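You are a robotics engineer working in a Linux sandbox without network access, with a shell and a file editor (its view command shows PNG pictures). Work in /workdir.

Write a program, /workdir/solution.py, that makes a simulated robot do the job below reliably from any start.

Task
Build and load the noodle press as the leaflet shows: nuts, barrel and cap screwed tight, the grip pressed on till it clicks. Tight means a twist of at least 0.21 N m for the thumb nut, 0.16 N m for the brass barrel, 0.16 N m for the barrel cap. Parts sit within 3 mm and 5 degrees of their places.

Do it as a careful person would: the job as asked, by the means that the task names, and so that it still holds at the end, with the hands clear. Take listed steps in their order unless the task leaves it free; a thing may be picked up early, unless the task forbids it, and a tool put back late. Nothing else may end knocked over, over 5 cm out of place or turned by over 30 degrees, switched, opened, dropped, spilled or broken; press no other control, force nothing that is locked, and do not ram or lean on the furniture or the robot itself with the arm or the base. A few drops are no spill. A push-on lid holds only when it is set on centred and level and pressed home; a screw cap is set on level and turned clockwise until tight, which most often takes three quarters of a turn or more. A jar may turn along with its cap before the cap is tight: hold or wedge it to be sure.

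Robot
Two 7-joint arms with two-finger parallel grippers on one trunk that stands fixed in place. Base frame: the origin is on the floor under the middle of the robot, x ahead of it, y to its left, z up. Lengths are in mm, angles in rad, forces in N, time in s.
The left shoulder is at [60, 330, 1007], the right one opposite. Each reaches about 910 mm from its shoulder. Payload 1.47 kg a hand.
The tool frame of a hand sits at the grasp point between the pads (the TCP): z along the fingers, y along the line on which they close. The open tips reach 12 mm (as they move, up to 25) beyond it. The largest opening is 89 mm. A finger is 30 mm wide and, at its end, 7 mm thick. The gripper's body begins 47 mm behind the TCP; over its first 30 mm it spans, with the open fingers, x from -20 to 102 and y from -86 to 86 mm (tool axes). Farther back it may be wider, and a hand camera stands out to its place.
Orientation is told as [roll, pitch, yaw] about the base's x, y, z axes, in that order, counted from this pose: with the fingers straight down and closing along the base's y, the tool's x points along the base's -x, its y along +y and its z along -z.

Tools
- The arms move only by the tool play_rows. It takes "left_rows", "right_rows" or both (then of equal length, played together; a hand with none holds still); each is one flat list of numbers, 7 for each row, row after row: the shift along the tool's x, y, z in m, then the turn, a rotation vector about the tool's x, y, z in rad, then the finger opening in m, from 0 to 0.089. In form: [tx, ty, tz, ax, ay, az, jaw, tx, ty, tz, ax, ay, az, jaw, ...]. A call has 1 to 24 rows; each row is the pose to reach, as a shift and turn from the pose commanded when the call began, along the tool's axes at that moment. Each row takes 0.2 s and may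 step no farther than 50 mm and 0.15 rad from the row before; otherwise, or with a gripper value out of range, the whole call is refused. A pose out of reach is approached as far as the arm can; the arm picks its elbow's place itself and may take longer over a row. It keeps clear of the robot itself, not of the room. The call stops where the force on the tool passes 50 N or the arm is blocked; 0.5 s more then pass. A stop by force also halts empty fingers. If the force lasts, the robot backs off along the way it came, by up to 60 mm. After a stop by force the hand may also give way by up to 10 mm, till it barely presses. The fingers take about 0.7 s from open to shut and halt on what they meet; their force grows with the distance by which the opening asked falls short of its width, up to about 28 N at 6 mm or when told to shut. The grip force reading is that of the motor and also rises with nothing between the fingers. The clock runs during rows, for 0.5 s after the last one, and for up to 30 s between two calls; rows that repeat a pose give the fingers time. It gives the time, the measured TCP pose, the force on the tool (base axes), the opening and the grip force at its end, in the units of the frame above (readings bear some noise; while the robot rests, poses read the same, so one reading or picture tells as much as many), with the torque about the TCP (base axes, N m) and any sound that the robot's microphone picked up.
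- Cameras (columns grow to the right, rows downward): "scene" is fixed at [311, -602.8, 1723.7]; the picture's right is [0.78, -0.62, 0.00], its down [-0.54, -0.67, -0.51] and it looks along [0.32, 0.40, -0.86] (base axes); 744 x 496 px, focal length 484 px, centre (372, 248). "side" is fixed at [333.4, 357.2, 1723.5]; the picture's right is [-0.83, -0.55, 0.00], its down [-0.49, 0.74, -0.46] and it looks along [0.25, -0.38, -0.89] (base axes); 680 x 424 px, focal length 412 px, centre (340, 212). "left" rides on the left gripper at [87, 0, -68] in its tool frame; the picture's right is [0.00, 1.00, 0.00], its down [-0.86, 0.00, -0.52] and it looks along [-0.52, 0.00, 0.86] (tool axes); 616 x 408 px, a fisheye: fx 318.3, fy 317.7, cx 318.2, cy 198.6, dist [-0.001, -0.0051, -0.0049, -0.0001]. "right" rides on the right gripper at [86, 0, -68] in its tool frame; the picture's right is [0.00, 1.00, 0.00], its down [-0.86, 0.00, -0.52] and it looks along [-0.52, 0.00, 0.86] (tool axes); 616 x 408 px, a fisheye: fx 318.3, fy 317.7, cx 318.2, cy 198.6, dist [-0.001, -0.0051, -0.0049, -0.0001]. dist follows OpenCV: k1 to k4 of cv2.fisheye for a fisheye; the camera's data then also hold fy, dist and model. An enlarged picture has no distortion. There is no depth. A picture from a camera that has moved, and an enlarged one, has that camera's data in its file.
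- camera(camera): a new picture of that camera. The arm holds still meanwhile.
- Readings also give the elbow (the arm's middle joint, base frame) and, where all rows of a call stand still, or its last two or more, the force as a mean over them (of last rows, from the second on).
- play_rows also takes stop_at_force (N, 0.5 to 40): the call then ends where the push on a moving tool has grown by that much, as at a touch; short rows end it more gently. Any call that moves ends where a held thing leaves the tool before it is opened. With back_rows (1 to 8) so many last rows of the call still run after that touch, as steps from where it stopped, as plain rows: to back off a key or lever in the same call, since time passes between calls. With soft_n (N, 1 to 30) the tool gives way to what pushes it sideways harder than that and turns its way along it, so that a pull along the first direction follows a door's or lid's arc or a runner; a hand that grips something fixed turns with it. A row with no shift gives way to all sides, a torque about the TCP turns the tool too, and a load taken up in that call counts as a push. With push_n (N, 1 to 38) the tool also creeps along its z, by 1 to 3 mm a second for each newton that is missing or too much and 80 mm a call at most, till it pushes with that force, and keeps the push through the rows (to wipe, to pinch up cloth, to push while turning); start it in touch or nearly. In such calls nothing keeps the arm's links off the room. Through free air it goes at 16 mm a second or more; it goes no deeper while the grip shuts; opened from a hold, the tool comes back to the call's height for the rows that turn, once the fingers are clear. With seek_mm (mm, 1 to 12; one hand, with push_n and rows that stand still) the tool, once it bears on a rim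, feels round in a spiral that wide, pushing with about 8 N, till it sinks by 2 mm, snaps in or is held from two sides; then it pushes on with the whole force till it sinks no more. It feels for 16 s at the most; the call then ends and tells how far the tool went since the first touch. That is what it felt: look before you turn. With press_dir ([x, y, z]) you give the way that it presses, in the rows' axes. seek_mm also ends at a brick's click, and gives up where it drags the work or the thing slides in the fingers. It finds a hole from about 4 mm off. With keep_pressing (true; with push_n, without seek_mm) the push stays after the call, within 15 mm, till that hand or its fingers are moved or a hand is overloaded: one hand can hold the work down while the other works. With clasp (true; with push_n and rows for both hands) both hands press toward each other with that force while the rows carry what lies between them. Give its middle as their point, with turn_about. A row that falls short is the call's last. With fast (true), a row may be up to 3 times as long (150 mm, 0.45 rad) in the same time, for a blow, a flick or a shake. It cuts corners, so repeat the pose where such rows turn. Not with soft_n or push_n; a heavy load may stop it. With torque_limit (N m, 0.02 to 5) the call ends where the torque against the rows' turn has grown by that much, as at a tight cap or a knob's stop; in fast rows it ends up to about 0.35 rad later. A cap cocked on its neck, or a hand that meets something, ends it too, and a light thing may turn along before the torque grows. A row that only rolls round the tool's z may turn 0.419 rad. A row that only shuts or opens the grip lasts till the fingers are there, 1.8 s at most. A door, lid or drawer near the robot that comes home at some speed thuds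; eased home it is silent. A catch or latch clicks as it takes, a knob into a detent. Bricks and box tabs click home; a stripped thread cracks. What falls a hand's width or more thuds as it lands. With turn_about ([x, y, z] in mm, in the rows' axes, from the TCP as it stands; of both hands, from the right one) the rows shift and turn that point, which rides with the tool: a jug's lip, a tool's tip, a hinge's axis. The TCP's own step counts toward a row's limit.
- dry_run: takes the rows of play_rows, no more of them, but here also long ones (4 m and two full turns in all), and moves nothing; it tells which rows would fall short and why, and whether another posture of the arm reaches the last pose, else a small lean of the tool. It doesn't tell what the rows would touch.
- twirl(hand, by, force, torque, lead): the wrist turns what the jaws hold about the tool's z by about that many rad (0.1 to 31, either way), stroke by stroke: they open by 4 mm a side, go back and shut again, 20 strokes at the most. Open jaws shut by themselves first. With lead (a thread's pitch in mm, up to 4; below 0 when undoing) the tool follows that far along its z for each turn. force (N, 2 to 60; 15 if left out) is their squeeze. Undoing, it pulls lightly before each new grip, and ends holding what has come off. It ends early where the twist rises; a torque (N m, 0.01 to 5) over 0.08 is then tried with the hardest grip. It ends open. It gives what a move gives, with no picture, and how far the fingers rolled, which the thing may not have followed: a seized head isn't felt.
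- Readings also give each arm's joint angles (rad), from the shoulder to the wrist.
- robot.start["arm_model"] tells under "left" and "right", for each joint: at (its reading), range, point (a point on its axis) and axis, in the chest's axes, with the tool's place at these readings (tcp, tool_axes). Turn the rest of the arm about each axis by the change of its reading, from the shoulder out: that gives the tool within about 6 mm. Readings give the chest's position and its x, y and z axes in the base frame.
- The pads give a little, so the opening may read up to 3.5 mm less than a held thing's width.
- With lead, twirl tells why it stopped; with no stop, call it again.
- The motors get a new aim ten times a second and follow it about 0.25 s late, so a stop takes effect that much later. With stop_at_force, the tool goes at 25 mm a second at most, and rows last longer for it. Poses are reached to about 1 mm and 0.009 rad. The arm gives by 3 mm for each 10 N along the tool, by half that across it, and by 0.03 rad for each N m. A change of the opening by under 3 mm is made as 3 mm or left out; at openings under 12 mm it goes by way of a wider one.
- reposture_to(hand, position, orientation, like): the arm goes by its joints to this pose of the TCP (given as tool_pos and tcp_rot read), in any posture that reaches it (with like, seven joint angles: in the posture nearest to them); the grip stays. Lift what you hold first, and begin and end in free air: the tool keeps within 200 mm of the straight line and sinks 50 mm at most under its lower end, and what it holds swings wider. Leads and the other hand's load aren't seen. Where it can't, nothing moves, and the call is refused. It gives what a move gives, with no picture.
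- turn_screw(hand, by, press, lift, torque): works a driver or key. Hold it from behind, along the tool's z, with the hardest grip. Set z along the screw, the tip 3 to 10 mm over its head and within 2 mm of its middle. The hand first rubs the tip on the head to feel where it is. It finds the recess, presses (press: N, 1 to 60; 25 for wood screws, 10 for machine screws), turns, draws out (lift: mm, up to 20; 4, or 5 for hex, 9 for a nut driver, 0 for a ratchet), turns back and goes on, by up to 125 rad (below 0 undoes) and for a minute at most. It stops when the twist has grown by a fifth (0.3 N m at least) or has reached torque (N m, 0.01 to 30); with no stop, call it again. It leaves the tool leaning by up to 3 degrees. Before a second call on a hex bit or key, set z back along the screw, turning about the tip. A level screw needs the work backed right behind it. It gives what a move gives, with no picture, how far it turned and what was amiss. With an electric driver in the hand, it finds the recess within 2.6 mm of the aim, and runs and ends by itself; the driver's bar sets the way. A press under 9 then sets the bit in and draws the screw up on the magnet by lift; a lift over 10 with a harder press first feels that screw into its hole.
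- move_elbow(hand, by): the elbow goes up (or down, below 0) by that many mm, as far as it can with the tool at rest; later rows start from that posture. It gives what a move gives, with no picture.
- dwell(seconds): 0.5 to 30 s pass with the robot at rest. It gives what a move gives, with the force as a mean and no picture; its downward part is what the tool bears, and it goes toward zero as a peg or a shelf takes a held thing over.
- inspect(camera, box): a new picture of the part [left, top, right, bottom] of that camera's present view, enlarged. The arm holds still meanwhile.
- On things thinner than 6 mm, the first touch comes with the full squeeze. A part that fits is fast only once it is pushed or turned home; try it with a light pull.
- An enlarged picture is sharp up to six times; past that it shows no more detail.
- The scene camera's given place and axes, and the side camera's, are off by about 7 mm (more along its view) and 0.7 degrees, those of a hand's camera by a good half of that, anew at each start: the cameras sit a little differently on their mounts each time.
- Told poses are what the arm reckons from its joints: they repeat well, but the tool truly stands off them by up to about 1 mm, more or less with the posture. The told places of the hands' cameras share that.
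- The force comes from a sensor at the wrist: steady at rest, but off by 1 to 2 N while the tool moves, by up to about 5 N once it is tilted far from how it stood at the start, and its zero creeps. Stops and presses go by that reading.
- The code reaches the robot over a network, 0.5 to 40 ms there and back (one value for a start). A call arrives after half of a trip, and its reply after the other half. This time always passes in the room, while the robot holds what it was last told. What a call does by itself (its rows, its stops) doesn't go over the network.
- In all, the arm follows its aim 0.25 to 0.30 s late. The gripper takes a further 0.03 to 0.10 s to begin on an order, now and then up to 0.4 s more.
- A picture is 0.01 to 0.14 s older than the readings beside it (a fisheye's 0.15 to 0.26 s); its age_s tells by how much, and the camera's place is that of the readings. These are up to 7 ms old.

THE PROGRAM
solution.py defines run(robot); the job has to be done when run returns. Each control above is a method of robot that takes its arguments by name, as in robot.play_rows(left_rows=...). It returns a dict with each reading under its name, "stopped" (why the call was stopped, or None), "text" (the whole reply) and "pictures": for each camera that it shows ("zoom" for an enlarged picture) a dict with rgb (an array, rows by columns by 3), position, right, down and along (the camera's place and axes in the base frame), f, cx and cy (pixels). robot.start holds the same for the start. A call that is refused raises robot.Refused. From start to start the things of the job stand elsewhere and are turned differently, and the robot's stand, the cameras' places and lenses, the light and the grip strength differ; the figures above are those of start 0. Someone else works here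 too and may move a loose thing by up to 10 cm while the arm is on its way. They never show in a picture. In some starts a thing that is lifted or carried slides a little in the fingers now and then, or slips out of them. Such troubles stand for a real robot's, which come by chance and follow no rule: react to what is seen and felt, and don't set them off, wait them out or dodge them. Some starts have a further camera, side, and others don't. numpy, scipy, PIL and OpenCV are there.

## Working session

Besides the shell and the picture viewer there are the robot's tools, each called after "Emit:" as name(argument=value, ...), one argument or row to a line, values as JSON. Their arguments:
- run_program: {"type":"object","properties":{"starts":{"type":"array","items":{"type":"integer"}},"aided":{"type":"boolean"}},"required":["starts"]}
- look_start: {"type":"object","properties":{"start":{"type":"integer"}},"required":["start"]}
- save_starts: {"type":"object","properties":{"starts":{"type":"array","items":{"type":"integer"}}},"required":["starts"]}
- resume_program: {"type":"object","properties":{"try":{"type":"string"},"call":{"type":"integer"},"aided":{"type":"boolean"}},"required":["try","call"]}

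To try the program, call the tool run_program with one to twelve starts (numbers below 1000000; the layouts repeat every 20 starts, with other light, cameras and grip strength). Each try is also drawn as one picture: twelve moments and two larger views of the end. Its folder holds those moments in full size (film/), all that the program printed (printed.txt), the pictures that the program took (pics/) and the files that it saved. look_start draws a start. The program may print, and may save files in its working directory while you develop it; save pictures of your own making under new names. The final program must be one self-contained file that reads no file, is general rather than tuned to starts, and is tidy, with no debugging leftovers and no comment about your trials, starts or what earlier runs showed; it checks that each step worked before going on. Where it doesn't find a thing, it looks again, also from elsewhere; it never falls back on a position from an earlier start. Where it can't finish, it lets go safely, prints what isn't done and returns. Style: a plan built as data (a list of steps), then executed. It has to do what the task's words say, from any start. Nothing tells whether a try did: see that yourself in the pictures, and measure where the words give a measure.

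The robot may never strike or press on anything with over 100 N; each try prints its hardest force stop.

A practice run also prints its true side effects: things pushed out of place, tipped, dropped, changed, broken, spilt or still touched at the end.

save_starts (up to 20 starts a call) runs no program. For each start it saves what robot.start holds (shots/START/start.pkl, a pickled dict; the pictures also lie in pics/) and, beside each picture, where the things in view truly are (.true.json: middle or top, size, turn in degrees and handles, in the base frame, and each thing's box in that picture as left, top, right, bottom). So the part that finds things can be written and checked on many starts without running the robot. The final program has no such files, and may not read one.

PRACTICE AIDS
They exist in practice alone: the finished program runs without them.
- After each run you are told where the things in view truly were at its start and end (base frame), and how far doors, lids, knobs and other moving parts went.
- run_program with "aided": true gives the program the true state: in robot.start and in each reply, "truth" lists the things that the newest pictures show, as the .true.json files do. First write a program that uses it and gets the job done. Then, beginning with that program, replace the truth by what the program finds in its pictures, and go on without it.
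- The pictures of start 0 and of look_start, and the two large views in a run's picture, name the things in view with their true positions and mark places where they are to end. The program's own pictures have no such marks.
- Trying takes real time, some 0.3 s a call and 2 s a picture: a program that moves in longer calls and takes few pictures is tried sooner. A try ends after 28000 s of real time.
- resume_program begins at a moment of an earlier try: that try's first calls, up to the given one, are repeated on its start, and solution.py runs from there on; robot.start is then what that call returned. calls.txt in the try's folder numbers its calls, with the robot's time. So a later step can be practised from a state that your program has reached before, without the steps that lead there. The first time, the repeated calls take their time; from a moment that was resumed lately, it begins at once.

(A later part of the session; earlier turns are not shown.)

```bash
cd /workdir; cat src/c_table.py src/d_arm.py
```

```text
# ---------------------------------------------------------------- the table

TABLE_HEIGHT = 740.0
LEAFLET_LEAN = rad(17)


def table_pixels(rgb):
    """Where a picture has the table's blue-green."""
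    r, g, b = np.moveaxis(cv2.GaussianBlur(rgb.astype(np.float32), (0, 0), 1.0) + 8, -1, 0)
    return (g > 1.22 * r) & (b > 1.22 * r) & (b < 1.5 * g) & (g > 35)


class Table:
    """The table top and the leaflet on it, from a picture of a fixed camera."""
    CELL = 5.0

    def __init__(self, picture):
        self.z = TABLE_HEIGHT
        xs, ys = np.meshgrid(np.arange(-500, 1400, self.CELL), np.arange(-1400, 1400, self.CELL), indexing="ij")
        places = np.dstack([xs, ys, np.full(xs.shape, self.z)])
        pixels = picture.project(places)
        seen = ndimage.binary_erosion(picture.shows(pixels), iterations=3)
        top = ndimage.binary_opening(sample(table_pixels(picture.rgb).astype(np.float32), pixels) > 0.5, iterations=2)
        labels, count = ndimage.label(top)
        if not count:
            raise Trouble("the table is not in view")
        top = labels == 1 + np.argmax(np.bincount(labels.ravel())[1:])
        self.outline = cv2.convexHull(places[top][:, :2].astype(np.float32))
        inside = places[top]
        rim = places[seen & top & ~ndimage.binary_erosion(ndimage.binary_fill_holes(top))]
        self.inward, self.front = self._front_edge(inside, rim)
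        self.along = np.cross(UP, self.inward)
        self.ends = np.percentile(inside @ self.along, [0.05, 99.95])
        self.leaflet = self._leaflet(rim)

    @staticmethod
    def _front_edge(inside, rim):
        """The straight edge that faces the robot: its normal into the table, and its distance."""
        best = (-1, None, None)
        for angle in bearing(inside.mean(0)) + rad(np.arange(-50, 50, 0.5)):
            depth = rim @ level(angle)
            front = np.percentile(depth, 2)
            best = max(best, (np.sum(abs(depth - front) < 7), angle, front), key=lambda b: b[0])
        return level(best[1]), best[2]

    def _leaflet(self, rim):
        """The leaflet's foot as a pose: x points into it, y along it."""
        depth = rim @ self.inward - self.front
        rim = rim[(depth > 300) & (depth < 600)]
        best = (0, 0.0, None)
        for angle in bearing(self.inward) + rad(np.arange(-20, 20.1, 1.0)) if len(rim) else ():
            depth = rim @ level(angle)
            near = abs(depth[:, None] - depth) < 6
            line = near[np.argmax(near.sum(1))]
            best = max(best, (line.sum(), angle, rim[line]), key=lambda b: b[0])
        if best[0] * self.CELL < 150:
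            return None
        axes = turn(UP * best[1])
        return Pose(axes @ np.percentile(best[2] @ axes, [10, 90], axis=0).mean(0), axes)

    def margin(self, point):
        """How far inside the seen table top a point lies."""
        return cv2.pointPolygonTest(self.outline, (float(point[0]), float(point[1])), True)

    def place(self, depth, aside):
        """The points of the top at these distances behind the front edge and along it."""
        return np.multiply.outer(self.front + depth, self.inward) + np.multiply.outer(aside, self.along) + UP * self.z

    def leaflet_distance(self, points):
        if self.leaflet is None:
            return np.full(len(points), np.inf)
        x, y, z = self.leaflet.inner(points).T
        return np.max([z * np.sin(LEAFLET_LEAN) - x * np.cos(LEAFLET_LEAN), abs(y) - 250, z - 300], axis=0)


# ---------------------------------------------------------------- arms

OPEN = 89.0
PALM = 47.0
WRIST_BACK, WRIST_ASIDE = 247.0, 76.0
UPPER_ARM, FOREARM, FOREARM_KINK = 297.7, 351.2, 0.222
STRETCH = 642.0
SWING = rad(150)
FINGERS_DOWN = np.diag([-1.0, 1.0, -1.0])

Posture = namedtuple("Posture", "wrist elbow bend")


def fingertip(gap):
    """How far the fingertips stand beyond the TCP at this opening."""
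    return np.sqrt(55.0 ** 2 - (gap / 2 - 8.9) ** 2) - 30.0


def hand_axes(heading, tilt=0.0):
    """Tool axes with the camera toward the heading and the fingers tilted from straight down toward it."""
    return turn(UP * heading) @ turn([0, -tilt, 0]) @ np.diag([1.0, -1.0, -1.0])


def heading_of(R):
    return bearing(R[:, 1]) + np.pi / 2


def tilt_of(R):
    return np.arctan2(R[2, 0], -R[2, 2])


def hand_boxes(gap):
    """The hand as boxes (low corner, high corner) in tool axes; the last two are the camera and its bracket."""
    side, tip = gap / 2, fingertip(gap)
    finger = [((-15.5, side, tip - 39), (15.5, side + 7.5, tip)),
              ((-8, side + 7, tip - 39), (8, side + 14, tip - 8)),
              ((-14, side + 2, tip - 53), (14, side + 17, tip - 39)),
              ((-14, 14, -PALM), (14, side + 34, tip - 53)),
              ((-7, 50, -75), (7, 55 + 0.7 * side, -33 - 0.25 * side))]
    other = [((a[0], -b[1], a[2]), (b[0], -a[1], b[2])) for a, b in finger]
    body = [((-22, -52, -80), (32, 52, -PALM)), ((-38, -51, -150), (38, 51, -80)),
            ((-57, -28, -121), (-32, 28, -78)), ((36, -6, -127), (85, 6, -88)), ((74, -14, -99), (110, 14, -62))]
    return np.array(finger + other + body, float)


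def hand_corners(pose, gap):
    return pose.outer(hand_boxes(gap)[:, list(itertools.product((0, 1), repeat=3)), np.arange(3)])


class Link:
    """The line to the robot, with its newest readings."""

    def __init__(self, robot):
        self.robot = robot
        self.readings = robot.start

    def call(self, name, **arguments):
        try:
            reply = getattr(self.robot, name)(**arguments)
        except self.robot.Refused as refusal:
            raise Trouble(f"{name} was refused: {refusal}") from None
        if "time_s" in reply and "left_tool_pos" in reply:
            self.readings = reply
        trace_call(self, name, arguments, reply)  # DEBUG
        return reply

    def zoom(self, camera, lens, points, aspect=1.0):
        """An enlarged picture of the part of a camera's view that holds the points."""
        pixels = lens.project(points)
        if not lens.shows(pixels).any():
            raise Trouble(f"the place is out of the {camera} camera's view")
        low, high = np.maximum(pixels.min(0), 0), np.minimum(pixels.max(0), lens.size)
        half = np.array([aspect, 1.0]) * max(*((high - low) / (aspect, 1.0)), lens.size[0] / 6 / aspect) / 2
        half = np.minimum(half, lens.size / 2)
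        middle = np.clip((low + high) / 2, half, lens.size - half)
        box = [int(round(v)) for v in (*(middle - half), *(middle + half))]
        return Picture(self.call("inspect", camera=camera, box=box)["pictures"]["zoom"])

    def view(self, camera):
        return Picture(self.call("camera", camera=camera)["pictures"][camera])

    def mosaic(self, camera, points, times=3):
        """A fixed camera's view, enlarged tile by tile wherever it shows some of the points."""
        whole = self.view(camera)
        rgb = cv2.resize(whole.rgb, None, fx=times, fy=times, interpolation=cv2.INTER_CUBIC)
        large = Picture({**whole.data, "rgb": rgb, **{key: whole.data[key] * times for key in ("f", "cx", "cy")}})
        pixels = whole.project(points)
        for cell in np.unique((pixels[whole.shows(pixels)] * times // whole.size).astype(int), axis=0):
            (left, top), (right, bottom) = cell * whole.size // times, -(-(cell + 1) * whole.size // times)
            box = [int(v) for v in (left, top, right, bottom)]
            tile = Picture(self.call("inspect", camera=camera, box=box)["pictures"]["zoom"])
            grid = np.dstack(np.meshgrid(np.arange(left * times, right * times), np.arange(top * times, bottom * times)))
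            source = np.clip((grid - large.centre) / large.focal * tile.focal + tile.centre, 0, tile.size - 1)
            coarse = rgb[top * times:bottom * times, left * times:right * times]
            coarse[:] = exposed_like(sample(tile.rgb, source), coarse)
        return large


class Arm:
    """One arm with its gripper and its camera."""

    def __init__(self, link, side):
        self.link, self.side = link, side
        start = link.robot.start
        model = start["arm_model"][side]
        self.shoulder = np.array(start["chest position"]) + np.array(model["point"][0]) @ np.array(start["chest axes"])
        self.roll_sign = np.sign(model["axis"][6][2])
        self.lens = Picture(start["pictures"][side])
        self.mount = self.pose.inverse() @ self.lens.pose
        self.mount_error = None
        self.jaw = self.gap
        self.held = None
        self.hold = None
        self.parked = False

    def reading(self, name):
        return np.array(self.link.readings[f"{self.side}_{name}"], float)

    @property
    def pose(self):
        axes = Rotation.from_euler("xyz", self.reading("tcp_rot")).as_matrix() @ FINGERS_DOWN
        return Pose(self.reading("tool_pos"), axes)

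    @property
    def gap(self):
        return float(self.reading("finger_gap"))

    @property
    def force(self):
        return self.reading("ft_force")

    def twist(self, point):
        """The torque on the tool about the vertical through a point."""
        return self.reading("torque")[2] + np.cross(self.pose.p - point, self.force)[2] / 1000

    def azimuth(self, point):
        return bearing(point - self.shoulder)

    @lru_cache(maxsize=64)
    def posture(self, pose):
        """The wrist, the elbow and the wrist's bend at this pose in the plain posture, with the elbow on top."""
        along = pose.R[:, 2]
        back = pose.p - WRIST_BACK * along
        outward = forearm = flat(back - self.shoulder)
        for _ in range(2):
            offset = unit(forearm - (forearm @ along) * along)
            sign = np.sign(offset @ outward)
            wrist = back - WRIST_ASIDE * sign * offset
            length = np.linalg.norm(wrist - self.shoulder)
            line = (wrist - self.shoulder) / length
            over = unit(UP - line[2] * line)
            reach = (length ** 2 + UPPER_ARM ** 2 - FOREARM ** 2) / (2 * length)
            rise = np.sqrt(max(UPPER_ARM ** 2 - reach ** 2, 0))
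            dip = np.arcsin(rise / FOREARM) + FOREARM_KINK
            forearm = np.cos(dip) * line - np.sin(dip) * over
        return Posture(wrist, self.shoulder + reach * line + rise * over, sign * np.arccos(forearm @ along))

    def contorted(self):
        """Whether the arm has drifted far from its plain posture."""
        drift = np.linalg.norm(self.reading("elbow") - self.posture(self.pose).elbow)
        return drift > 170 or max(abs(self.reading("joint angles")[[0, 2, 4]])) > 2.0

    def slack(self, pose):
        """How much farther the arm could stretch at this pose."""
        return STRETCH - np.linalg.norm(self.posture(pose).wrist - self.shoulder)

    def swing(self, pose):
        """The hand's heading, counted from the way the arm points."""
        return wrap(heading_of(pose.R) - self.azimuth(pose.p - WRIST_BACK * pose.R[:, 2]))

    def reaches(self, pose):
        swing = SWING if abs(tilt_of(pose.R)) < rad(12) else rad(115)
        return self.slack(pose) > 0 and span(self.posture(pose).wrist - self.shoulder) > 190 and abs(self.swing(pose)) < swing

    def polar(self, pose, present=False):
        """A pose as azimuth, radius, height, heading counted from the azimuth, and tilt."""
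        azimuth = self.azimuth(pose.p)
        near = self.roll_sign * self.reading("joint angles")[6] if present else self.swing(pose)
        heading = near + wrap(heading_of(pose.R) - azimuth - near)
        return np.array([azimuth, span(pose.p - self.shoulder), pose.p[2], heading, tilt_of(pose.R)])

    def from_polar(self, polar):
        """The inverse of polar(), drawn in toward the shoulder as far as the reach demands."""
        azimuth, radius, height, heading, tilt = polar
        pose = Pose(flat(self.shoulder) + radius * level(azimuth) + UP * height, hand_axes(azimuth + heading, tilt))
        for _ in range(3):
            pose = pose.shifted(min(self.slack(pose) + 2, 0) * level(azimuth))
        return pose

    def play(self, poses, jaw=None, **options):
        """Plays tool poses as rows; gives the reply of the last call."""
        self.jaw = self.jaw if jaw is None else float(np.clip(jaw, 0, OPEN))
        self.parked = False
        for first in range(0, len(poses), 24):
            chunk, origin, rows = poses[first:first + 24], self.pose.inverse(), []
            for pose in chunk:
                step = origin @ pose
                rows += [*(step.p / 1000), *turn_vector(step.R), self.jaw / 1000]
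            reply = self.link.call("play_rows", **{f"{self.side}_rows": [round(float(v), 7) for v in rows]}, **options)
            if reply["stopped"]:
                break
        return reply

    def follow(self, way, speed=200.0, jaw=None, still=0, **options):
        """Moves along the poses of a way, easing in and out, and then stands still for some rows."""
        way, sweep_of_row = [self.pose, *way], 0.35 if options.get("fast") else 0.14
        cost = [max(np.linalg.norm(b.p - a.p) / (0.2 * speed), np.linalg.norm(turn_vector(a.R.T @ b.R)) / sweep_of_row, 1e-6)
                for a, b in zip(way, way[1:])]
        marks = np.r_[0, np.cumsum(cost)]
        ramp = [0.25, 0.6] if speed > 60 else []
        steps = ramp + [1.0] * max(int(np.ceil(marks[-1] - 2 * sum(ramp))), 0 if ramp else 1) + ramp[::-1]
        poses = []
        for at in np.interp(np.cumsum(steps) / sum(steps) * marks[-1], marks, np.arange(len(way))):
            index = min(int(at), len(way) - 2)
            a, b, share = way[index], way[index + 1], at - index
            poses.append(Pose(a.p + share * (b.p - a.p), a.R @ turn(share * turn_vector(a.R.T @ b.R))))
        return self.play(poses + poses[-1:] * still, jaw, **options)

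    def go(self, *way, speed=200.0, jaw=None, **options):
        """Moves through free air and makes sure that the hand got there."""
        for poses in (way, way[-1:]):
            stopped = self.follow(poses, speed, jaw, still=2, **options)["stopped"]
            miss = way[-1].inverse() @ self.pose
            miss = max(np.linalg.norm(miss.p), 150 * np.linalg.norm(turn_vector(miss.R)))
            if miss < 5 and not stopped:
                return
            note("  missed", (way[-1].inverse() @ self.pose).p, turn_vector((way[-1].inverse() @ self.pose).R), stopped, self.force)  # DEBUG
            if stopped or miss > 25:
                break
        raise Trouble(f"the {self.side} arm did not arrive: {stopped or 'it fell short'}")

    def go_exactly(self, pose):
        """Comes down to a pose in a wary move and short ones that take out its miss."""
        self.go(pose.raised(4), speed=25, stop_at_force=5)
        self.go(pose.raised(2), speed=25)
        if span(self.pose.p - pose.p) > 0.3:
            self.go(pose, speed=25)

    def rest(self, rows=2, jaw=None):
        return self.play([self.pose] * rows, jaw)

    def camera_at(self, pose):
        """The hand camera's projection with the tool at this pose."""
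        self.lens.pose = pose @ (self.mount_error or Pose(np.zeros(3))) @ self.mount
        return self.lens

    def look(self, points=None, margin=0.0):
        """A picture from the hand camera; with points, an enlarged one of them and a margin round them."""
        tool = self.pose
        if points is None:
            picture = self.link.view(self.side)
        else:
            lens = self.camera_at(tool)
            spread = margin * np.vstack([lens.pose.R.T[:2], -lens.pose.R.T[:2]])
            picture = self.link.zoom(self.side, lens, np.reshape(points[:, None] + spread, (-1, 3)))
        picture.tool, picture.gap = Pose(picture.pose.p - tool.R @ self.mount.p, tool.R), self.gap
        picture.close_up = points is not None
        if self.mount_error:
            picture.remount(self.mount_error)
        return picture

    def carried(self, pose=None):
        """What the hand holds, as a list, with the tool where it is or at another pose."""
        return [self.held.at((pose or self.pose) @ self.hold)] if self.held else []
```

```bash
cd /workdir; cat src/e_fit.py src/f_find.py src/g_scene.py
```

```text
# ---------------------------------------------------------------- fitting shapes to pictures

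SLIDE_X, SLIDE_Y, SLIDE_Z, TURN_X, TURN_Y, TURN_Z = np.eye(6)


def in_sight(picture, points, things):
    """Which points the picture shows, unhidden by the things or by the hand that took it."""
    eye = picture.pose.p
    seen = picture.shows(picture.project(points))
    for thing in things:
        seen[seen] &= ~thing.hides(points[seen], eye)
    if picture.tool is not None:
        for low, high in hand_boxes(picture.gap)[[0, 1, 2, 5, 6, 7, 10]]:
            seen[seen] &= ~Block("", low - 1, high + 1).hides(picture.tool.inner(points[seen]), picture.tool.inner(eye))
    return seen


class Outline:
    """The edges that some things should show in a picture."""

    def __init__(self, picture, things, others=(), count=400):
        def trace(spacing):
            rows = []
            for thing in things:
                part = np.vstack([solid.outline(thing.pose.inner(picture.pose.p), spacing) for solid in thing.solids])
                rows.append(np.c_[thing.pose.outer(part[:, :3]), part[:, 3:6] @ thing.pose.R.T,
                                  part[:, 6:9] @ thing.pose.R.T, part[:, 9]])
            rows = np.vstack(rows)
            return rows[rows[:, 9] > 0]

        def shown(rows):
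            return in_sight(picture, rows[:, :3] + 0.3 * rows[:, 6:9], [*things, *others])

        self.picture = picture
        rows = trace(max(6.0 * shown(trace(6.0)).sum() / count, 0.5))
        rows = rows[shown(rows)]
        self.points, self.tangents, self.weights = rows[:, :3], rows[:, 3:6], rows[:, 9]
        self.length = self.weights.sum()
        self.weights = self.weights / max(self.length, 1e-9)
        self.pixels = picture.project(self.points)
        self.along = unit(picture.project(self.points + 0.1 * self.tangents) - self.pixels)
        self.across = self.along[:, ::-1] * (1, -1)

    def flow(self, motions, pivot):
        """How far each pixel moves for one unit of each motion (a shift and a turn about the pivot)."""
        moves = [motion[:3] + np.cross(motion[3:], self.points - pivot) for motion in motions]
        return np.array([self.picture.project(self.points + 1e-3 * move) - self.pixels for move in moves]) * 1e3

    def agreement(self, pixels, blur):
        """How well the picture's edges run along the outline laid at these pixels, from about 0 to 1."""
        nx, ny = self.across.T
        return np.einsum("...nk,nk->...", self.picture.filtered(edges, blur, pixels),
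                         np.c_[nx * nx - ny * ny, 2 * nx * ny] * self.weights[:, None])

    def nearest_edges(self, within):
        """For each point, how many pixels across the outline the likeliest edge lies, and how clear it is."""
        offsets = np.arange(-2.5 * within - 1, 2.5 * within + 1.01, 0.5)
        line = self.pixels[:, None] + offsets[:, None] * self.across[:, None]
        shades = sum(self.picture.filtered(tones, 0.9, line + k * self.along[:, None]) for k in (-2, 0, 2)) / 3
        steps = 3.0 * np.sqrt(np.mean((shades[:, 2:] - shades[:, :-2]) ** 2, axis=2))
        before, here, after, offsets = steps[:, :-2], steps[:, 1:-1], steps[:, 2:], offsets[2:-2]
        clear = here ** 2 / (here ** 2 + 10 ** 2) * ((here > before) & (here >= after))
        best = np.arange(len(here)), np.argmax(clear * np.sqrt(here) * np.exp(-0.5 * (offsets / within) ** 2), axis=1)
        fine = 0.25 * (after - before)[best] / np.maximum((2 * here - before - after)[best], 1e-6)
        return offsets[best[1]] + np.clip(fine, -0.25, 0.25), clear[best]


def moved(things, motion, pivot):
    return [thing.at(thing.pose.turned(motion[3:], pivot).shifted(motion[:3])) for thing in things]


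def sweep(picture, things, motions, ranges, others=(), steps=12):
    """Moves the things together, within a range for each motion, to where their edges agree best."""
    pivot = things[0].middle
    for _ in range(4):
        outline = Outline(picture, things, others, 250)
        if len(outline.points) < 20:
            break
        flow = outline.flow(motions, pivot)
        speeds = np.sqrt(np.mean(np.sum(flow ** 2, axis=2), axis=1))
        blur = float(np.clip(np.ceil(max(np.multiply(ranges, speeds)) / steps), 1, 12))
        axes = [np.linspace(-r, r, 2 * min(int(np.ceil(r * s / blur)), 2 * steps) + 1) for r, s in zip(ranges, speeds)]
        grid = np.stack(np.meshgrid(*axes), axis=-1).reshape(-1, len(motions))
        scores = np.concatenate([outline.agreement(outline.pixels + np.tensordot(part, flow, 1), blur)
                                 for part in np.array_split(grid, len(grid) // 1000 + 1)])
        motion = grid[np.argmax(scores)] @ np.array(motions)
        things, pivot, ranges = moved(things, motion, pivot), pivot + motion[:3], 3 * blur / speeds
        if blur < 2:
            break
    return things


def snap(picture, things, motions, others=(), doubts=None):
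    """Draws the things onto the nearest edges; gives them and the share of their outline that was found.

    doubts tell how far each motion is expected to go; without them the motions are free.
    """
    pivot, gone = things[0].middle, np.zeros(len(motions))
    stiffness = np.diag(1e-3 / np.square(doubts if doubts is not None else np.full(len(motions), 30.0)))
    found = 0.0
    for within in (3.0, 2.0, 1.5, 1.0):
        outline = Outline(picture, things, others, 500)
        if len(outline.points) < 20:
            return things, 0.0
        offsets, clear = outline.nearest_edges(within)
        slopes = np.einsum("mnk,nk->nm", outline.flow(motions, pivot), outline.across)
        step = np.zeros(len(motions))
        for _ in range(6):
            weights = outline.weights * clear / (1 + ((offsets - slopes @ step) / (0.6 * within)) ** 2) ** 2
            step = np.linalg.solve(slopes.T * weights @ slopes + stiffness, slopes.T @ (weights * offsets) - stiffness @ gone)
        found = outline.weights @ (clear * (abs(offsets - slopes @ step) < max(1.2, 0.3 * picture.scale(pivot))))
        motion = step @ np.array(motions)
        things, pivot, gone = moved(things, motion, pivot), pivot + motion[:3], gone + step
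    return things, found


def mount_error(pictures, sightings):
    """How a hand camera sits off its told place, from pictures of one thing and its fitted pose in each.

    Gives that error in tool axes, the thing where it truly is, and the mean miss that is left, in mm.
    """
    marks = []
    for picture, thing in zip(pictures, sightings):
        outline = Outline(picture, [thing], count=300)
        offsets, clear = outline.nearest_edges(1.0)
        weights = np.sqrt(outline.weights * clear * (abs(offsets) < 1.5)) / picture.scale(thing.middle)
        marks.append((thing.pose.inner(outline.points), outline.pixels + offsets[:, None] * outline.across,
                      outline.across * weights[:, None]))

    def unpack(x):
        return Pose(x[:3], turn(x[3:6] / 100)), sightings[0].pose.turned(UP * x[9] / 100).shifted(x[6:9])

    def misses(x):
        error, pose = unpack(x)
        rows = [np.sum((picture.project((picture.tool @ error.inverse() @ picture.tool.inverse() @ pose).outer(points))
                        - pixels) * across, axis=1) for picture, (points, pixels, across) in zip(pictures, marks)]
        return np.concatenate([*rows, x[:3] / 15, x[3:6] / 3.5, [(pose.p[2] - TABLE_HEIGHT) / 4, x[9] / 100]])

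    fit = least_squares(misses, np.zeros(10))
    error, pose = unpack(fit.x)
    return error, sightings[0].at(pose), np.sqrt(2 * fit.cost / len(pictures))


# ---------------------------------------------------------------- finding things

MAIN_COLOUR = {"base": "red", "yoke": "red", "rack": "wood", "cup": "white", "barrel": "brass", "cap": "brass",
               "dough": "dough", "plunger": "white", "die": "steel", "grip": "brown", "nut": "black", "leg": "steel"}
SYMMETRY = {"base": THIRD, "yoke": THIRD, "rack": np.pi}
# How things rest on their side: the tilt of their axis and the height of their middle.
ON_SIDE = {"barrel": (rad(94), 26.5)}
SURE = {kind: 0.33 if kind in ("base", "rack") else 0.45 for kind in MAIN_COLOUR}
PEGS = [Pose(np.array([k * PEG_PITCH, 0, RACK_TOP])) for k in (-1, 0, 1)]


def upright(thing):
    return thing.axis[2] > 0.9


def turnable(thing):
    """Whether a turn about the vertical changes the thing's look."""
    return thing.kind in SYMMETRY or abs(thing.axis[2]) < 0.9


def resting(kind, place, yaw=0.0, on_side=False):
    """A thing at rest with its middle over a place."""
    tilt, height = ON_SIDE[kind] if on_side else (0.0, HEIGHT[kind] / 2)
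    R = turn(UP * yaw) @ turn([0, tilt, 0])
    return Thing(kind, Pose(place + UP * height - R[:, 2] * HEIGHT[kind] / 2, R))


def colour_share(picture, thing, others=()):
    """How much of a thing's surface shows in the right colour, and how much of it is in sight at all."""
    right, facing = [], 0
    for solid in thing.solids:
        if solid.colour in COLOURS:
            skin = solid.surface(2.5 if thing.kind == "leg" else RADIUS[thing.kind] / 8 + 1)
            points, normals = thing.pose.outer(skin[:, :3] + 0.3 * skin[:, 3:]), skin[:, 3:] @ thing.pose.R.T
            points = points[np.sum(normals * unit(picture.pose.p - points), axis=1) > 0.3]
            points = points[~thing.hides(points, picture.pose.p)]
            facing += len(points)
            pixels = picture.project(points[in_sight(picture, points, others)])
            right.extend(picture.coloured(solid.colour, pixels))
    return (np.mean(right) if right else 0.0), len(right) / max(facing, 1)


def match(picture, things, reach, swing=0.2, others=()):
    """Fits resting things near where they are believed to be; the first one's score tells how well."""
    motions = [SLIDE_X, SLIDE_Y, TURN_Z] if turnable(things[0]) else [SLIDE_X, SLIDE_Y]
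    swept = sweep(picture, things, motions, [reach, reach, swing][:len(motions)], others, 20 - 5 * len(motions))
    if things[0].kind == "base":
        swept = sweep(picture, snap(picture, swept, motions[:2], others)[0], [TURN_Z], [2 * swing], others, 60)
    things, found = max((snap(picture, start, motions, others) for start in (things, swept)), key=lambda fit: fit[1])
    colour, seen = colour_share(picture, things[0], [*things[1:], *others])
    return [replace(things[0], score=found * min(colour / 0.7, 1.0) * min(seen / 0.3, 1.0)), *things[1:]]


def likely_places(picture, kind, places, others):
    """Where on a grid of places there are patches of a kind's colour and size, the likeliest first."""
    cell = span(places[0, 1] - places[0, 0])
    middles = places + UP * min(HEIGHT[kind] * 0.7, 25 if kind in ("cup", "barrel", "dough", "grip") else 11)
    cover = picture.coloured(MAIN_COLOUR[kind], picture.project(middles)).astype(np.float32)
    cover[cover > 0] *= in_sight(picture, middles[cover > 0], others)
    size = min(RADIUS[kind] * 0.5, 25 if kind == "rack" else 45) / cell
    patch = cv2.GaussianBlur(cover, (0, 0), size) - 0.8 * cv2.GaussianBlur(cover, (0, 0), 2 * size)
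    peaks = (patch > 0.04) & (patch == ndimage.maximum_filter(patch, int(2 * size) + 3))
    return places[peaks][np.argsort(-patch[peaks])]


def spot(picture, kind, places, allowed, others, tries):
    """Things of a kind that a picture may show, the best fit first."""
    found = []
    for place in [place for place in likely_places(picture, kind, places, others) if allowed(place)][:tries]:
        guesses = [resting(kind, place, yaw) for yaw in np.arange(0, SYMMETRY.get(kind, 0.1), rad(30))]
        guesses += [resting(kind, place, yaw, True) for yaw in np.arange(0, 2 * np.pi, rad(30)) if kind in ON_SIDE]
        best = max((match(picture, [guess], 8 + RADIUS[kind] / 4, rad(17), others)[0] for guess in guesses),
                   key=lambda thing: thing.score)
        found.append(match(picture, [best], 5, 0.1, others)[0])
    return sorted(found, key=lambda thing: -thing.score)


def overlaps(thing, other):
    """Whether two things would stand in each other."""
    nearest = span(np.vstack([other.points, other.middle]) - thing.middle).min()
    return nearest < 0.7 * min(RADIUS[thing.kind], 28) and {thing.kind, other.kind} != {"leg", "rack"}


# ---------------------------------------------------------------- what is known of the scene

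PARTS = {"base": 1, "yoke": 1, "rack": 1, "leg": 3, "cup": 1, "barrel": 1, "cap": 1, "dough": 1, "plunger": 1,
         "die": 1, "grip": 1, "nut": 3}


def segment_distance(points, a, b):
    share = np.clip((points - a) @ (b - a) / ((b - a) @ (b - a)), 0, 1)
    return np.linalg.norm(points - a - share[:, None] * (b - a), axis=1)


class Lost(Trouble):
    """A thing is not where it was believed to be."""

    def __init__(self, thing):
        super().__init__(f"the {thing.kind} is not where it was")
        self.thing = thing


class Scene:
    """The table, the loose things on it, and the press as far as it is built."""

    def __init__(self, table):
        self.table = table
        self.loose = []
        self.press = []

    @property
    def things(self):
        return self.press + self.loose

    @property
    def base(self):
        return self.press[0]

    def without(self, *things):
        return [thing for thing in self.things if thing not in things]

    def near(self, thing):
        return [other for other in self.without(thing) if span(other.middle - thing.middle) < 130 + RADIUS[other.kind]]

    def missing(self, kind):
        return PARTS[kind] - sum(thing.kind == kind for thing in self.things)

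    def group(self, thing):
        """A thing and all that moves along with it."""
        if thing in self.press:
            return self.press
        legs = [leg for leg in self.loose if leg.kind == "leg" and self.on_rack(leg)]
        return [thing, *legs] if thing.kind == "rack" else [thing]

    def on_rack(self, leg):
        return upright(leg) and leg.pose.p[2] > self.table.z + RACK_TOP / 2

    def forget(self, thing):
        self.loose = [other for other in self.loose if other not in self.group(thing)]

    def move(self, thing, pose):
        pivot, vector = thing.pose.p, turn_vector(pose.R @ thing.pose.R.T)
        for member in self.group(thing):
            member.pose = member.pose.turned(vector, pivot).shifted(pose.p - pivot)

    def on_table(self, place):
        return self.table.margin(place) > -25 and self.table.leaflet_distance(place[None])[0] > -10

    def places(self, near=None, reach=150.0):
        """A grid of places over the whole top, or near a point."""
        table = self.table
        depths, asides = np.arange(-60, 560, 4.0), np.arange(table.ends[0] - 60, table.ends[1] + 60, 4.0)
        if near is not None:
            steps = np.arange(-reach, reach, 3.0)
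            depths, asides = near @ table.inward - table.front + steps, near @ table.along + steps
        return table.place(*np.meshgrid(depths, asides))

    def sightings(self, picture, kind, others, near=None):
        """Things of a kind that a picture surely shows besides the others, the best fit first."""
        guesses = spot(picture, kind, self.places(near, 150 + RADIUS[kind]), self.on_table, others, 1 + 2 * PARTS[kind])
        for rack in [thing for thing in others if thing.kind == "rack" and kind == "leg"]:
            guesses = [match(picture, [Thing(kind, rack.pose @ peg)], 12, others=others)[0] for peg in PEGS] + guesses
        found = []
        for guess in guesses:
            if guess.score > SURE[kind] and not any(overlaps(guess, other) for other in [*others, *found]):
                found.append(guess)
        return found

    def add_missing(self, picture):
        for kind in PARTS:
            if self.missing(kind):
                found = self.sightings(picture, kind, self.things)[:self.missing(kind)]
                (self.press if kind == "base" else self.loose).extend(found)
                note("found", kind, *[f"{f.middle.round()} {f.score:.2f}" for f in found])  # DEBUG

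    def update(self, picture, near, carried=()):
        """Brings the things round a place up to date from a hand camera's picture; gives those that are gone."""
        gone = []
        for thing in [self.base, *self.loose]:
            group = self.group(thing)
            others = [other for other in self.near(thing) if other not in group] + [*carried]
            if span(thing.middle - near) < 190 + RADIUS[thing.kind] and colour_share(picture, thing, others)[1] > 0.6:
                seen = match(picture, group, 16 if thing.kind == "leg" else 22, others=others)[0]
                note("  update", thing.kind, (seen.middle - thing.middle)[:2].round(1), round(seen.score, 2))  # DEBUG
                if seen.score > 0.85 * SURE[thing.kind]:
                    self.move(thing, seen.pose)
                else:
                    gone.append(thing)
        for thing in list(gone):
            found = self.sightings(picture, thing.kind, [*self.without(*gone, *self.group(thing)), *carried], thing.middle)
            note("  gone", thing.kind, *[f"{f.middle.round()} {f.score:.2f}" for f in found])  # DEBUG
            if found:
                self.move(thing, min(found, key=lambda other: np.linalg.norm(other.middle - thing.middle)).pose)
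                gone.remove(thing)
        return gone

    def clearance(self, arm, pose, gap, points):
        """How far the hand and the forearm stay off the points, the table and the leaflet."""
        boxes, corners = hand_boxes(gap), hand_corners(pose, gap)
        joints = np.array([*pose.outer([[0, 0, -150], [0, 0, -WRIST_BACK - 25]]), *arm.posture(pose)[:2]])
        spaces = [corners[[2, 3, 4, 7, 8, 9, 10, 11, 12, 13, 14], :, 2].min() - self.table.z,
                  joints[:, 2].min() - 55 - self.table.z,
                  self.table.leaflet_distance(corners.reshape(-1, 3)).min() - 8,
                  self.table.leaflet_distance(joints).min() - 60]
        spaces += [segment_distance(points, a, b).min(initial=np.inf) - 55 for a, b in zip(joints, joints[1:])]
        local = pose.inner(points)
        local = local[np.all((local > (-90, -120, -180)) & (local < (140, 120, 55)), axis=1)][:, None]
        beyond = np.maximum(boxes[:, 0] - local, local - boxes[:, 1])
        return (np.linalg.norm(np.maximum(beyond, 0), axis=2) + np.minimum(beyond.max(2), 0)).min(initial=min(30, *spaces))


def cloud(things):
    return np.vstack([np.zeros((0, 3)), *(thing.points for thing in things)])
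```

```bash
cd /workdir; cat src/h_plan.py src/i_move.py
```

```text
# ---------------------------------------------------------------- choosing grasps


@dataclass(frozen=True)
class Hold:
    """How a part is taken."""
    width: float            # between the pads
    low: float              # the height on the part down to which the fingertips go
    floor: float            # the height on the part that a tilted finger's corner stays above
    tilt: float             # the most tilt, in degrees, with which it is brought to the press
    aside: float = 0.0      # how far off the middle of the pads it is held
    jaw: float = 0.0        # the opening asked for; soft things are only just touched


HOLDS = {
    "cup": Hold(81.2, 17, 10, 35),
    "leg": Hold(18.0, 55, 40, 40),
    "yoke": Hold(65.6, 2, 2, 20, aside=9.5),
    "nut": Hold(29.8, 4, 2, 30),
    "die": Hold(39.8, 9.5, 9.5, 10),
    "barrel": Hold(48.6, 45, 25, 30),
    "dough": Hold(37.0, 20, 12, 35, jaw=34.5),
    "plunger": Hold(11.0, 55, 42, 40),
    "cap": Hold(56.0, 8, 3, 20),
    "grip": Hold(44.0, 10, 3, 20),
}
TILTS = (0, 5, 10, 15, 20, 25, 30, 35, 40, 45, 50, 55, 60)
SPARE = 9.0
HOVER = 100.0


@dataclass(frozen=True)
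class Transfer:
    """A way to bring a thing to a goal: the arm, the tool's pose at the pick, and the thing's pose at the end."""
    cost: float
    arm: Arm
    pick: Pose
    goal: Pose


def open_gap(kind):
    return min(HOLDS[kind].width + 2 * SPARE, OPEN)


def grasp_pose(thing, heading, tilt):
    """The tool's pose for holding a thing."""
    hold, R = HOLDS[thing.kind], hand_axes(heading, tilt)
    if not upright(thing):
        return Pose(thing.pose.outer(UP * (40 + 7 * np.sin(tilt))) - 6 * R[:, 2], R)
    aside = -min(16 * np.sin(tilt), 8.0)
    if hold.aside:
        aside = -hold.aside * np.sign(np.cos(3 * (heading - bearing(thing.pose.R[:, 0]))))
    height = max(hold.low, hold.floor + (15.5 + aside) * np.sin(tilt))
    return Pose(thing.pose.outer(UP * height) - R @ (aside, 0, fingertip(hold.width)), R)


def headings(thing, arm):
    """The headings with which a thing can be taken."""
    if not upright(thing):
        return bearing(thing.axis) + np.array([np.pi, 0])
    if thing.kind == "yoke":
        return bearing(thing.pose.R[:, 0]) + np.arange(6) * np.pi / 3
    return arm.azimuth(thing.middle) + rad(np.arange(-140, 141, 10))


def pose_cost(scene, arm, pose, gap, points, rise):
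    """How awkward it is to come straight down to a pose from so far above it; infinite if it can't be done."""
    if not (arm.reaches(pose) and arm.reaches(pose.raised(rise))):
        return np.inf
    points = points[points[:, 2] > hand_corners(pose, gap)[..., 2].min() - 2]
    space = min(scene.clearance(arm, pose.raised(height), gap, points) for height in (0, 30, 65))
    if space < 2.5:
        return np.inf
    return (0.2 * max(18 - space, 0) ** 2 + 2 * abs(arm.swing(pose)) + 0.5 * max(15 - arm.slack(pose), 0)
            + 60 * max(0.4 - arm.posture(pose).bend, 0))


def picks(scene, thing, arm, tilt, points):
    """The costs and tool poses with which an arm can take a thing at this tilt, the best first."""
    poses = [grasp_pose(thing, heading, tilt) for heading in headings(thing, arm)]
    costs = [pose_cost(scene, arm, pose, open_gap(thing.kind), points, 60) for pose in poses]
    return [(costs[index] + np.degrees(tilt), poses[index]) for index in np.argsort(costs) if costs[index] < np.inf]


def pick_cost(scene, arms, thing, obstacles):
    """How awkward the best way to take a thing is."""
    points = cloud(obstacles)
    return min((cost for arm in arms for tilt in TILTS for cost, _ in picks(scene, thing, arm, rad(tilt), points)),
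               default=np.inf)


def best_transfer(scene, arms, thing, goals, tilts, rise=60.0):
    """The least awkward way to bring a thing to one of the goals, or None."""
    best, points = Transfer(np.inf, None, None, None), cloud(scene.without(thing))
    for tilt, arm in itertools.product(tilts, arms):
        options = picks(scene, thing, arm, rad(tilt), points) if tilt < best.cost else []
        for cost, pick in options[:6 if turnable(thing) else 1]:
            for goal in goals:
                place = goal @ thing.pose.inverse() @ pick
                if place.R[2, 2] < -0.3 and cost < best.cost:
                    total = cost + pose_cost(scene, arm, place, min(HOLDS[thing.kind].width + 10, OPEN), points, rise)
                    best = min(best, Transfer(total, arm, pick, goal), key=lambda transfer: transfer.cost)
    return best if best.arm else None


def turned_goals(thing, pose):
    """A goal with all the turns about the vertical that leave the thing's fit the same."""
    return [pose.turned(UP * yaw) for yaw in np.arange(0, 6.28, SYMMETRY.get(thing.kind, rad(10)))]


def free_places(scene, thing, arms, count=12):
    """Places on the table where a thing can wait, roomy and within easy reach of the arms; the best first."""
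    table = scene.table
    places = table.place(*np.meshgrid(np.arange(RADIUS[thing.kind] + 40, 340, 15), np.arange(*table.ends, 15)))
    places = np.array([place for place in places.reshape(-1, 3) if table.margin(place) > RADIUS[thing.kind] + 30])
    room = cKDTree(flat(cloud(scene.without(thing)))).query(flat(places))[0] - RADIUS[thing.kind]
    costs = np.where(room > 22, 2 * np.maximum(70 - room, 0), np.inf) + np.maximum(210 - span(places - scene.base.middle), 0)
    for arm in arms:
        distance = span(places - arm.shoulder)
        costs += np.maximum(distance - 660, 0) + 0.1 * abs(distance - 500)
    chosen = []
    while len(chosen) < count and costs.min() < np.inf:
        chosen.append(places[np.argmin(costs)])
        costs[span(places - chosen[-1]) < 40] = np.inf
    return chosen


def standing_transfer(scene, arms, thing):
    """A way to stand a lying thing on its foot, rolling the forearm, or None."""
    tilts, points = (50, 55, 60), cloud(scene.without(thing))
    for arm in arms:
        if any(cost < 85 for tilt in tilts for cost, _ in picks(scene, thing, arm, rad(tilt), points)):
            sense = np.sign(wrap(bearing(thing.axis) - arm.azimuth(thing.middle)))
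            standing = turn(unit(np.cross(thing.axis, UP)) * np.arccos(thing.axis[2])) @ thing.pose.R
            goals = [Pose(place, turn(UP * (arm.azimuth(place) + sense * rad(yaw) - bearing(thing.axis))) @ standing)
                     for place in free_places(scene, thing, [arm]) for yaw in range(60, 141, 20)]
            transfer = best_transfer(scene, [arm], thing, goals, tilts)
            if transfer:
                return transfer
    return None


def staging_transfer(scene, arms, thing, onward=None):
    """A way to bring a thing to a free place, one from which onward() finds a way on; or None."""
    options, present, points = [], thing.pose, cloud(scene.without(thing))
    builder = min(arms, key=lambda arm: span(scene.base.middle - arm.shoulder))
    for arm in [arm for arm in arms if any(picks(scene, thing, arm, rad(tilt), points) for tilt in TILTS)]:
        enough = len(options) + 4
        for place in free_places(scene, thing, [arm, builder]):
            if upright(thing):
                choices = [[resting(thing.kind, place, rad(yaw)).pose for yaw in range(0, 360, 15)]]
            else:
                choices = [[resting(thing.kind, place, arm.azimuth(place) + rad(yaw), True).pose] for yaw in (100, -100)]
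            for goals in choices:
                first = best_transfer(scene, [arm], thing, goals, TILTS) if len(options) < enough else None
                if first:
                    thing.pose = first.goal
                    second = onward() if onward else first
                    thing.pose = present
                    options += [replace(first, cost=first.cost + second.cost)] if second else []
    return min(options, key=lambda transfer: transfer.cost, default=None)


# ---------------------------------------------------------------- moving about and looking

# Swing and tilt in degrees; then how far above its lowest view, short of the thing and beside it the hand stands.
CALIBRATION_VIEWS = ((140, 0, 100, 0, 0), (140, 0, 0, 0, 0), (70, 0, 0, 10, 0), (0, 25, 20, 60, 90), (0, 25, 0, 40, -70),
                     (-70, 0, 0, 10, 0), (-140, 0, 0, 0, 0))


class Observer:
    """Moves the arms through free air and keeps the scene up to date."""

    def __init__(self, robot):
        self.link = Link(robot)
        self.arms = [Arm(self.link, side) for side in ("right", "left")]
        self.cameras = [camera for camera in ("scene", "side") if camera in robot.start["pictures"]]
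        self.scene = Scene(Table(Picture(robot.start["pictures"]["scene"])))

    def way(self, arm, goal, gap):
        """The lowest way to a pose, swinging round the shoulder, that keeps well above everything."""
        scene, points = self.scene, cloud(self.scene.without(arm.held))
        tree = cKDTree(points)

        def space(pose):
            loads = [thing.points for thing in arm.carried(pose)]
            return min([scene.clearance(arm, pose, gap, points)]
                       + [min(tree.query(load)[0].min(), scene.table.leaflet_distance(load).min()) for load in loads])

        def hang(pose):
            return pose.p[2] - min(part[..., 2].min() for part in [hand_corners(pose, gap), cloud(arm.carried(pose))] if len(part))

        start, end = arm.polar(arm.pose, True), arm.polar(goal)
        needs = min(1.0, space(arm.pose) - 3), 20.0, min(1.0, space(goal) - 3)
        lowest = scene.table.z + 105 + max(hang(arm.pose), hang(goal)) if span(goal.p - arm.pose.p) > 70 else 0
        if span(goal.p - arm.pose.p) < 10 and max(abs(end - start)[3:]) < 0.05:
            needs = [min(needs)] * 3
        for height in max(start[2], end[2], lowest) + np.arange(0, 260, 25):
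            stops = [start, np.r_[start[:2], height, start[3:]], np.r_[end[:2], height, end[3:]], end]
            counts = [int(np.max(abs(b - a) / (0.04, 25, 25, 0.25, 0.15))) + 2 for a, b in zip(stops, stops[1:])]
            legs = [[arm.from_polar(polar) for polar in np.linspace(*leg)[1:]] for leg in zip(stops, stops[1:], counts)]
            if all(space(pose) > need for leg, need in zip(legs, needs) for pose in leg):
                return [*legs[0], *legs[1], *legs[2][:-1], goal]
        raise Trouble(f"there is no free way for the {arm.side} arm")

    def travel(self, arm, goal, jaw=None):
        for other in self.arms:
            if other is not arm:
                self.park(other)
        if not arm.held and span(goal.p - arm.pose.p) > 100 and arm.contorted():
            self.park(arm)
        arm.go(*self.way(arm, goal, max(arm.gap, jaw or 0)), jaw=jaw)
        note("  travel", arm.side, goal.p.round(), "joints", arm.reading("joint angles"), "off", (arm.pose.p - goal.p).round(1))  # DEBUG

    def park(self, arm):
        """Swings an arm aside and gives it back its plain posture, with the elbow on top."""
        if not arm.parked:
            azimuth = bearing(self.scene.table.inward) + np.sign(arm.shoulder[1]) * rad(55)
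            pose = arm.from_polar([azimuth, 380, 1100, 0, 0])
            arm.go(*self.way(arm, pose, arm.gap))
            if abs(arm.reading("joint angles")[2]) > 0.3:
                self.link.call("reposture_to", hand=arm.side, position=pose.p.tolist(),
                               orientation=Rotation.from_matrix(pose.R @ FINGERS_DOWN).as_euler("xyz").tolist(),
                               like=[float(-arm.roll_sign * azimuth), -0.33, 0, 1.99, 0, 1.48, 0])
            arm.parked = True

    def survey(self):
        """Looks for all that is not known yet: with the fixed cameras, then with the arms aside, then by hand."""
        scene, table = self.scene, self.scene.table
        top = table.place(*np.meshgrid(np.arange(10, 480, 30), np.arange(*table.ends, 30))).reshape(-1, 3)

        def pictures():
            yield from (self.link.mosaic(camera, np.vstack([top, top + 80 * UP])) for camera in self.cameras)
            for arm in self.arms:
                self.park(arm)
            yield from (self.link.mosaic(camera, np.vstack([top, top + 80 * UP])) for camera in self.cameras)
            for arm, side in itertools.product(self.arms, (-40, -20, 0, 20, 40)):
                pose = arm.from_polar([bearing(table.inward) + rad(side), 620, table.z + 330, 0, rad(25)])
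                if table.margin(pose.p) > -60:
                    self.travel(arm, pose, OPEN)
                    yield arm.look()

        views = pictures()
        while any(scene.missing(kind) for kind in PARTS) and (picture := next(views, None)):
            scene.add_missing(picture)
            keep("survey", picture, scene.things)  # DEBUG

    def calibrate(self, arm):
        """Finds how a hand camera truly sits, from views all round the base or, if that is too far, another thing."""
        scene = self.scene
        thing = min([scene.base, *(thing for thing in scene.loose if thing.kind in ("yoke", "cup", "cap", "dough", "nut"))],
                    key=lambda thing: max(span(thing.middle - arm.shoulder) - 690, 0) - RADIUS[thing.kind])
        first, pictures = thing.middle, []
        motions = [SLIDE_X, SLIDE_Y, SLIDE_Z] + ([TURN_Z] if turnable(thing) else [])

        def fit(picture, reach):
            seen = sweep(picture, match(picture, [thing], reach, others=scene.without(thing)), motions[:3], [3, 3, 10])
            return snap(picture, seen, motions, scene.without(thing))[0][0]

        height = max(cloud(scene.group(thing))[:, 2].max() + 70, scene.table.z + 135)
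        for swing, tilt, rise, short, aside in CALIBRATION_VIEWS:
            radius = span(thing.middle - arm.shoulder) - short
            view = [arm.azimuth(thing.middle) + aside / radius, radius, height + rise, rad(swing), rad(tilt)]
            self.travel(arm, arm.from_polar(view), OPEN)
            if not pictures:
                seen = match(arm.look(), [thing], 40)[0]
                if seen.score > SURE[thing.kind] and not any(other.mount_error for other in self.arms):
                    for other in scene.things:
                        other.pose = other.pose.shifted(seen.middle - first)
                self.glance(arm, thing)
            pictures.append(arm.look(thing.points, 15))
        error, sightings = Pose(np.zeros(3)), [fit(picture, 18) for picture in pictures]
        for _ in range(2):
            change, seen, miss = mount_error(pictures, sightings)
            error = change @ error
            for picture in pictures:
                picture.remount(change)
            sightings = [snap(picture, [seen], motions, scene.without(thing))[0][0] for picture in pictures]
        note("calibrated", arm.side, "on", thing.kind, error.p, np.degrees(turn_vector(error.R)), "miss", round(miss, 2), "z", round(seen.pose.p[2], 1), truly(seen), *[(s.pose.p - seen.pose.p).round(1) for s in sightings])  # DEBUG
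        [keep(f"cal{n}", p, [s]) for n, (p, s) in enumerate(zip(pictures, sightings))]  # DEBUG
        if miss > 0.6:
            raise Trouble(f"the views of the {arm.side} camera do not agree")
        arm.mount_error = error
        scene.move(thing, seen.pose.raised(thing.pose.p[2] - seen.pose.p[2]))

    def glance(self, arm, thing):
        """Makes sure with the hand camera that a thing and its neighbours are still where they were."""
        scene = self.scene
        picture = arm.look()
        gone = scene.update(picture, thing.middle, arm.carried())
        keep("glance", picture, scene.things)  # DEBUG
        if thing in gone:
            raise Lost(thing)

    def measure(self, arm, thing, reach=6.0):
        """Takes a close look at a loose thing, or at a part of the press; gives how far it stood off."""
        scene, before = self.scene, thing.points
        picture, others = arm.look(thing.points, reach + 6), scene.near(thing) + arm.carried()
        seen = match(picture, [thing], reach, 0.08, others)[0]
        note("  measure", thing.kind, (seen.middle - thing.middle)[:2].round(1), round(seen.score, 2), truly(seen))  # DEBUG
        keep("measure", picture, [seen], others)  # DEBUG
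        if seen.score < 0.7 * SURE[thing.kind]:
            return np.inf
        scene.move(thing, seen.pose)
        return span(thing.points - before).max()
```

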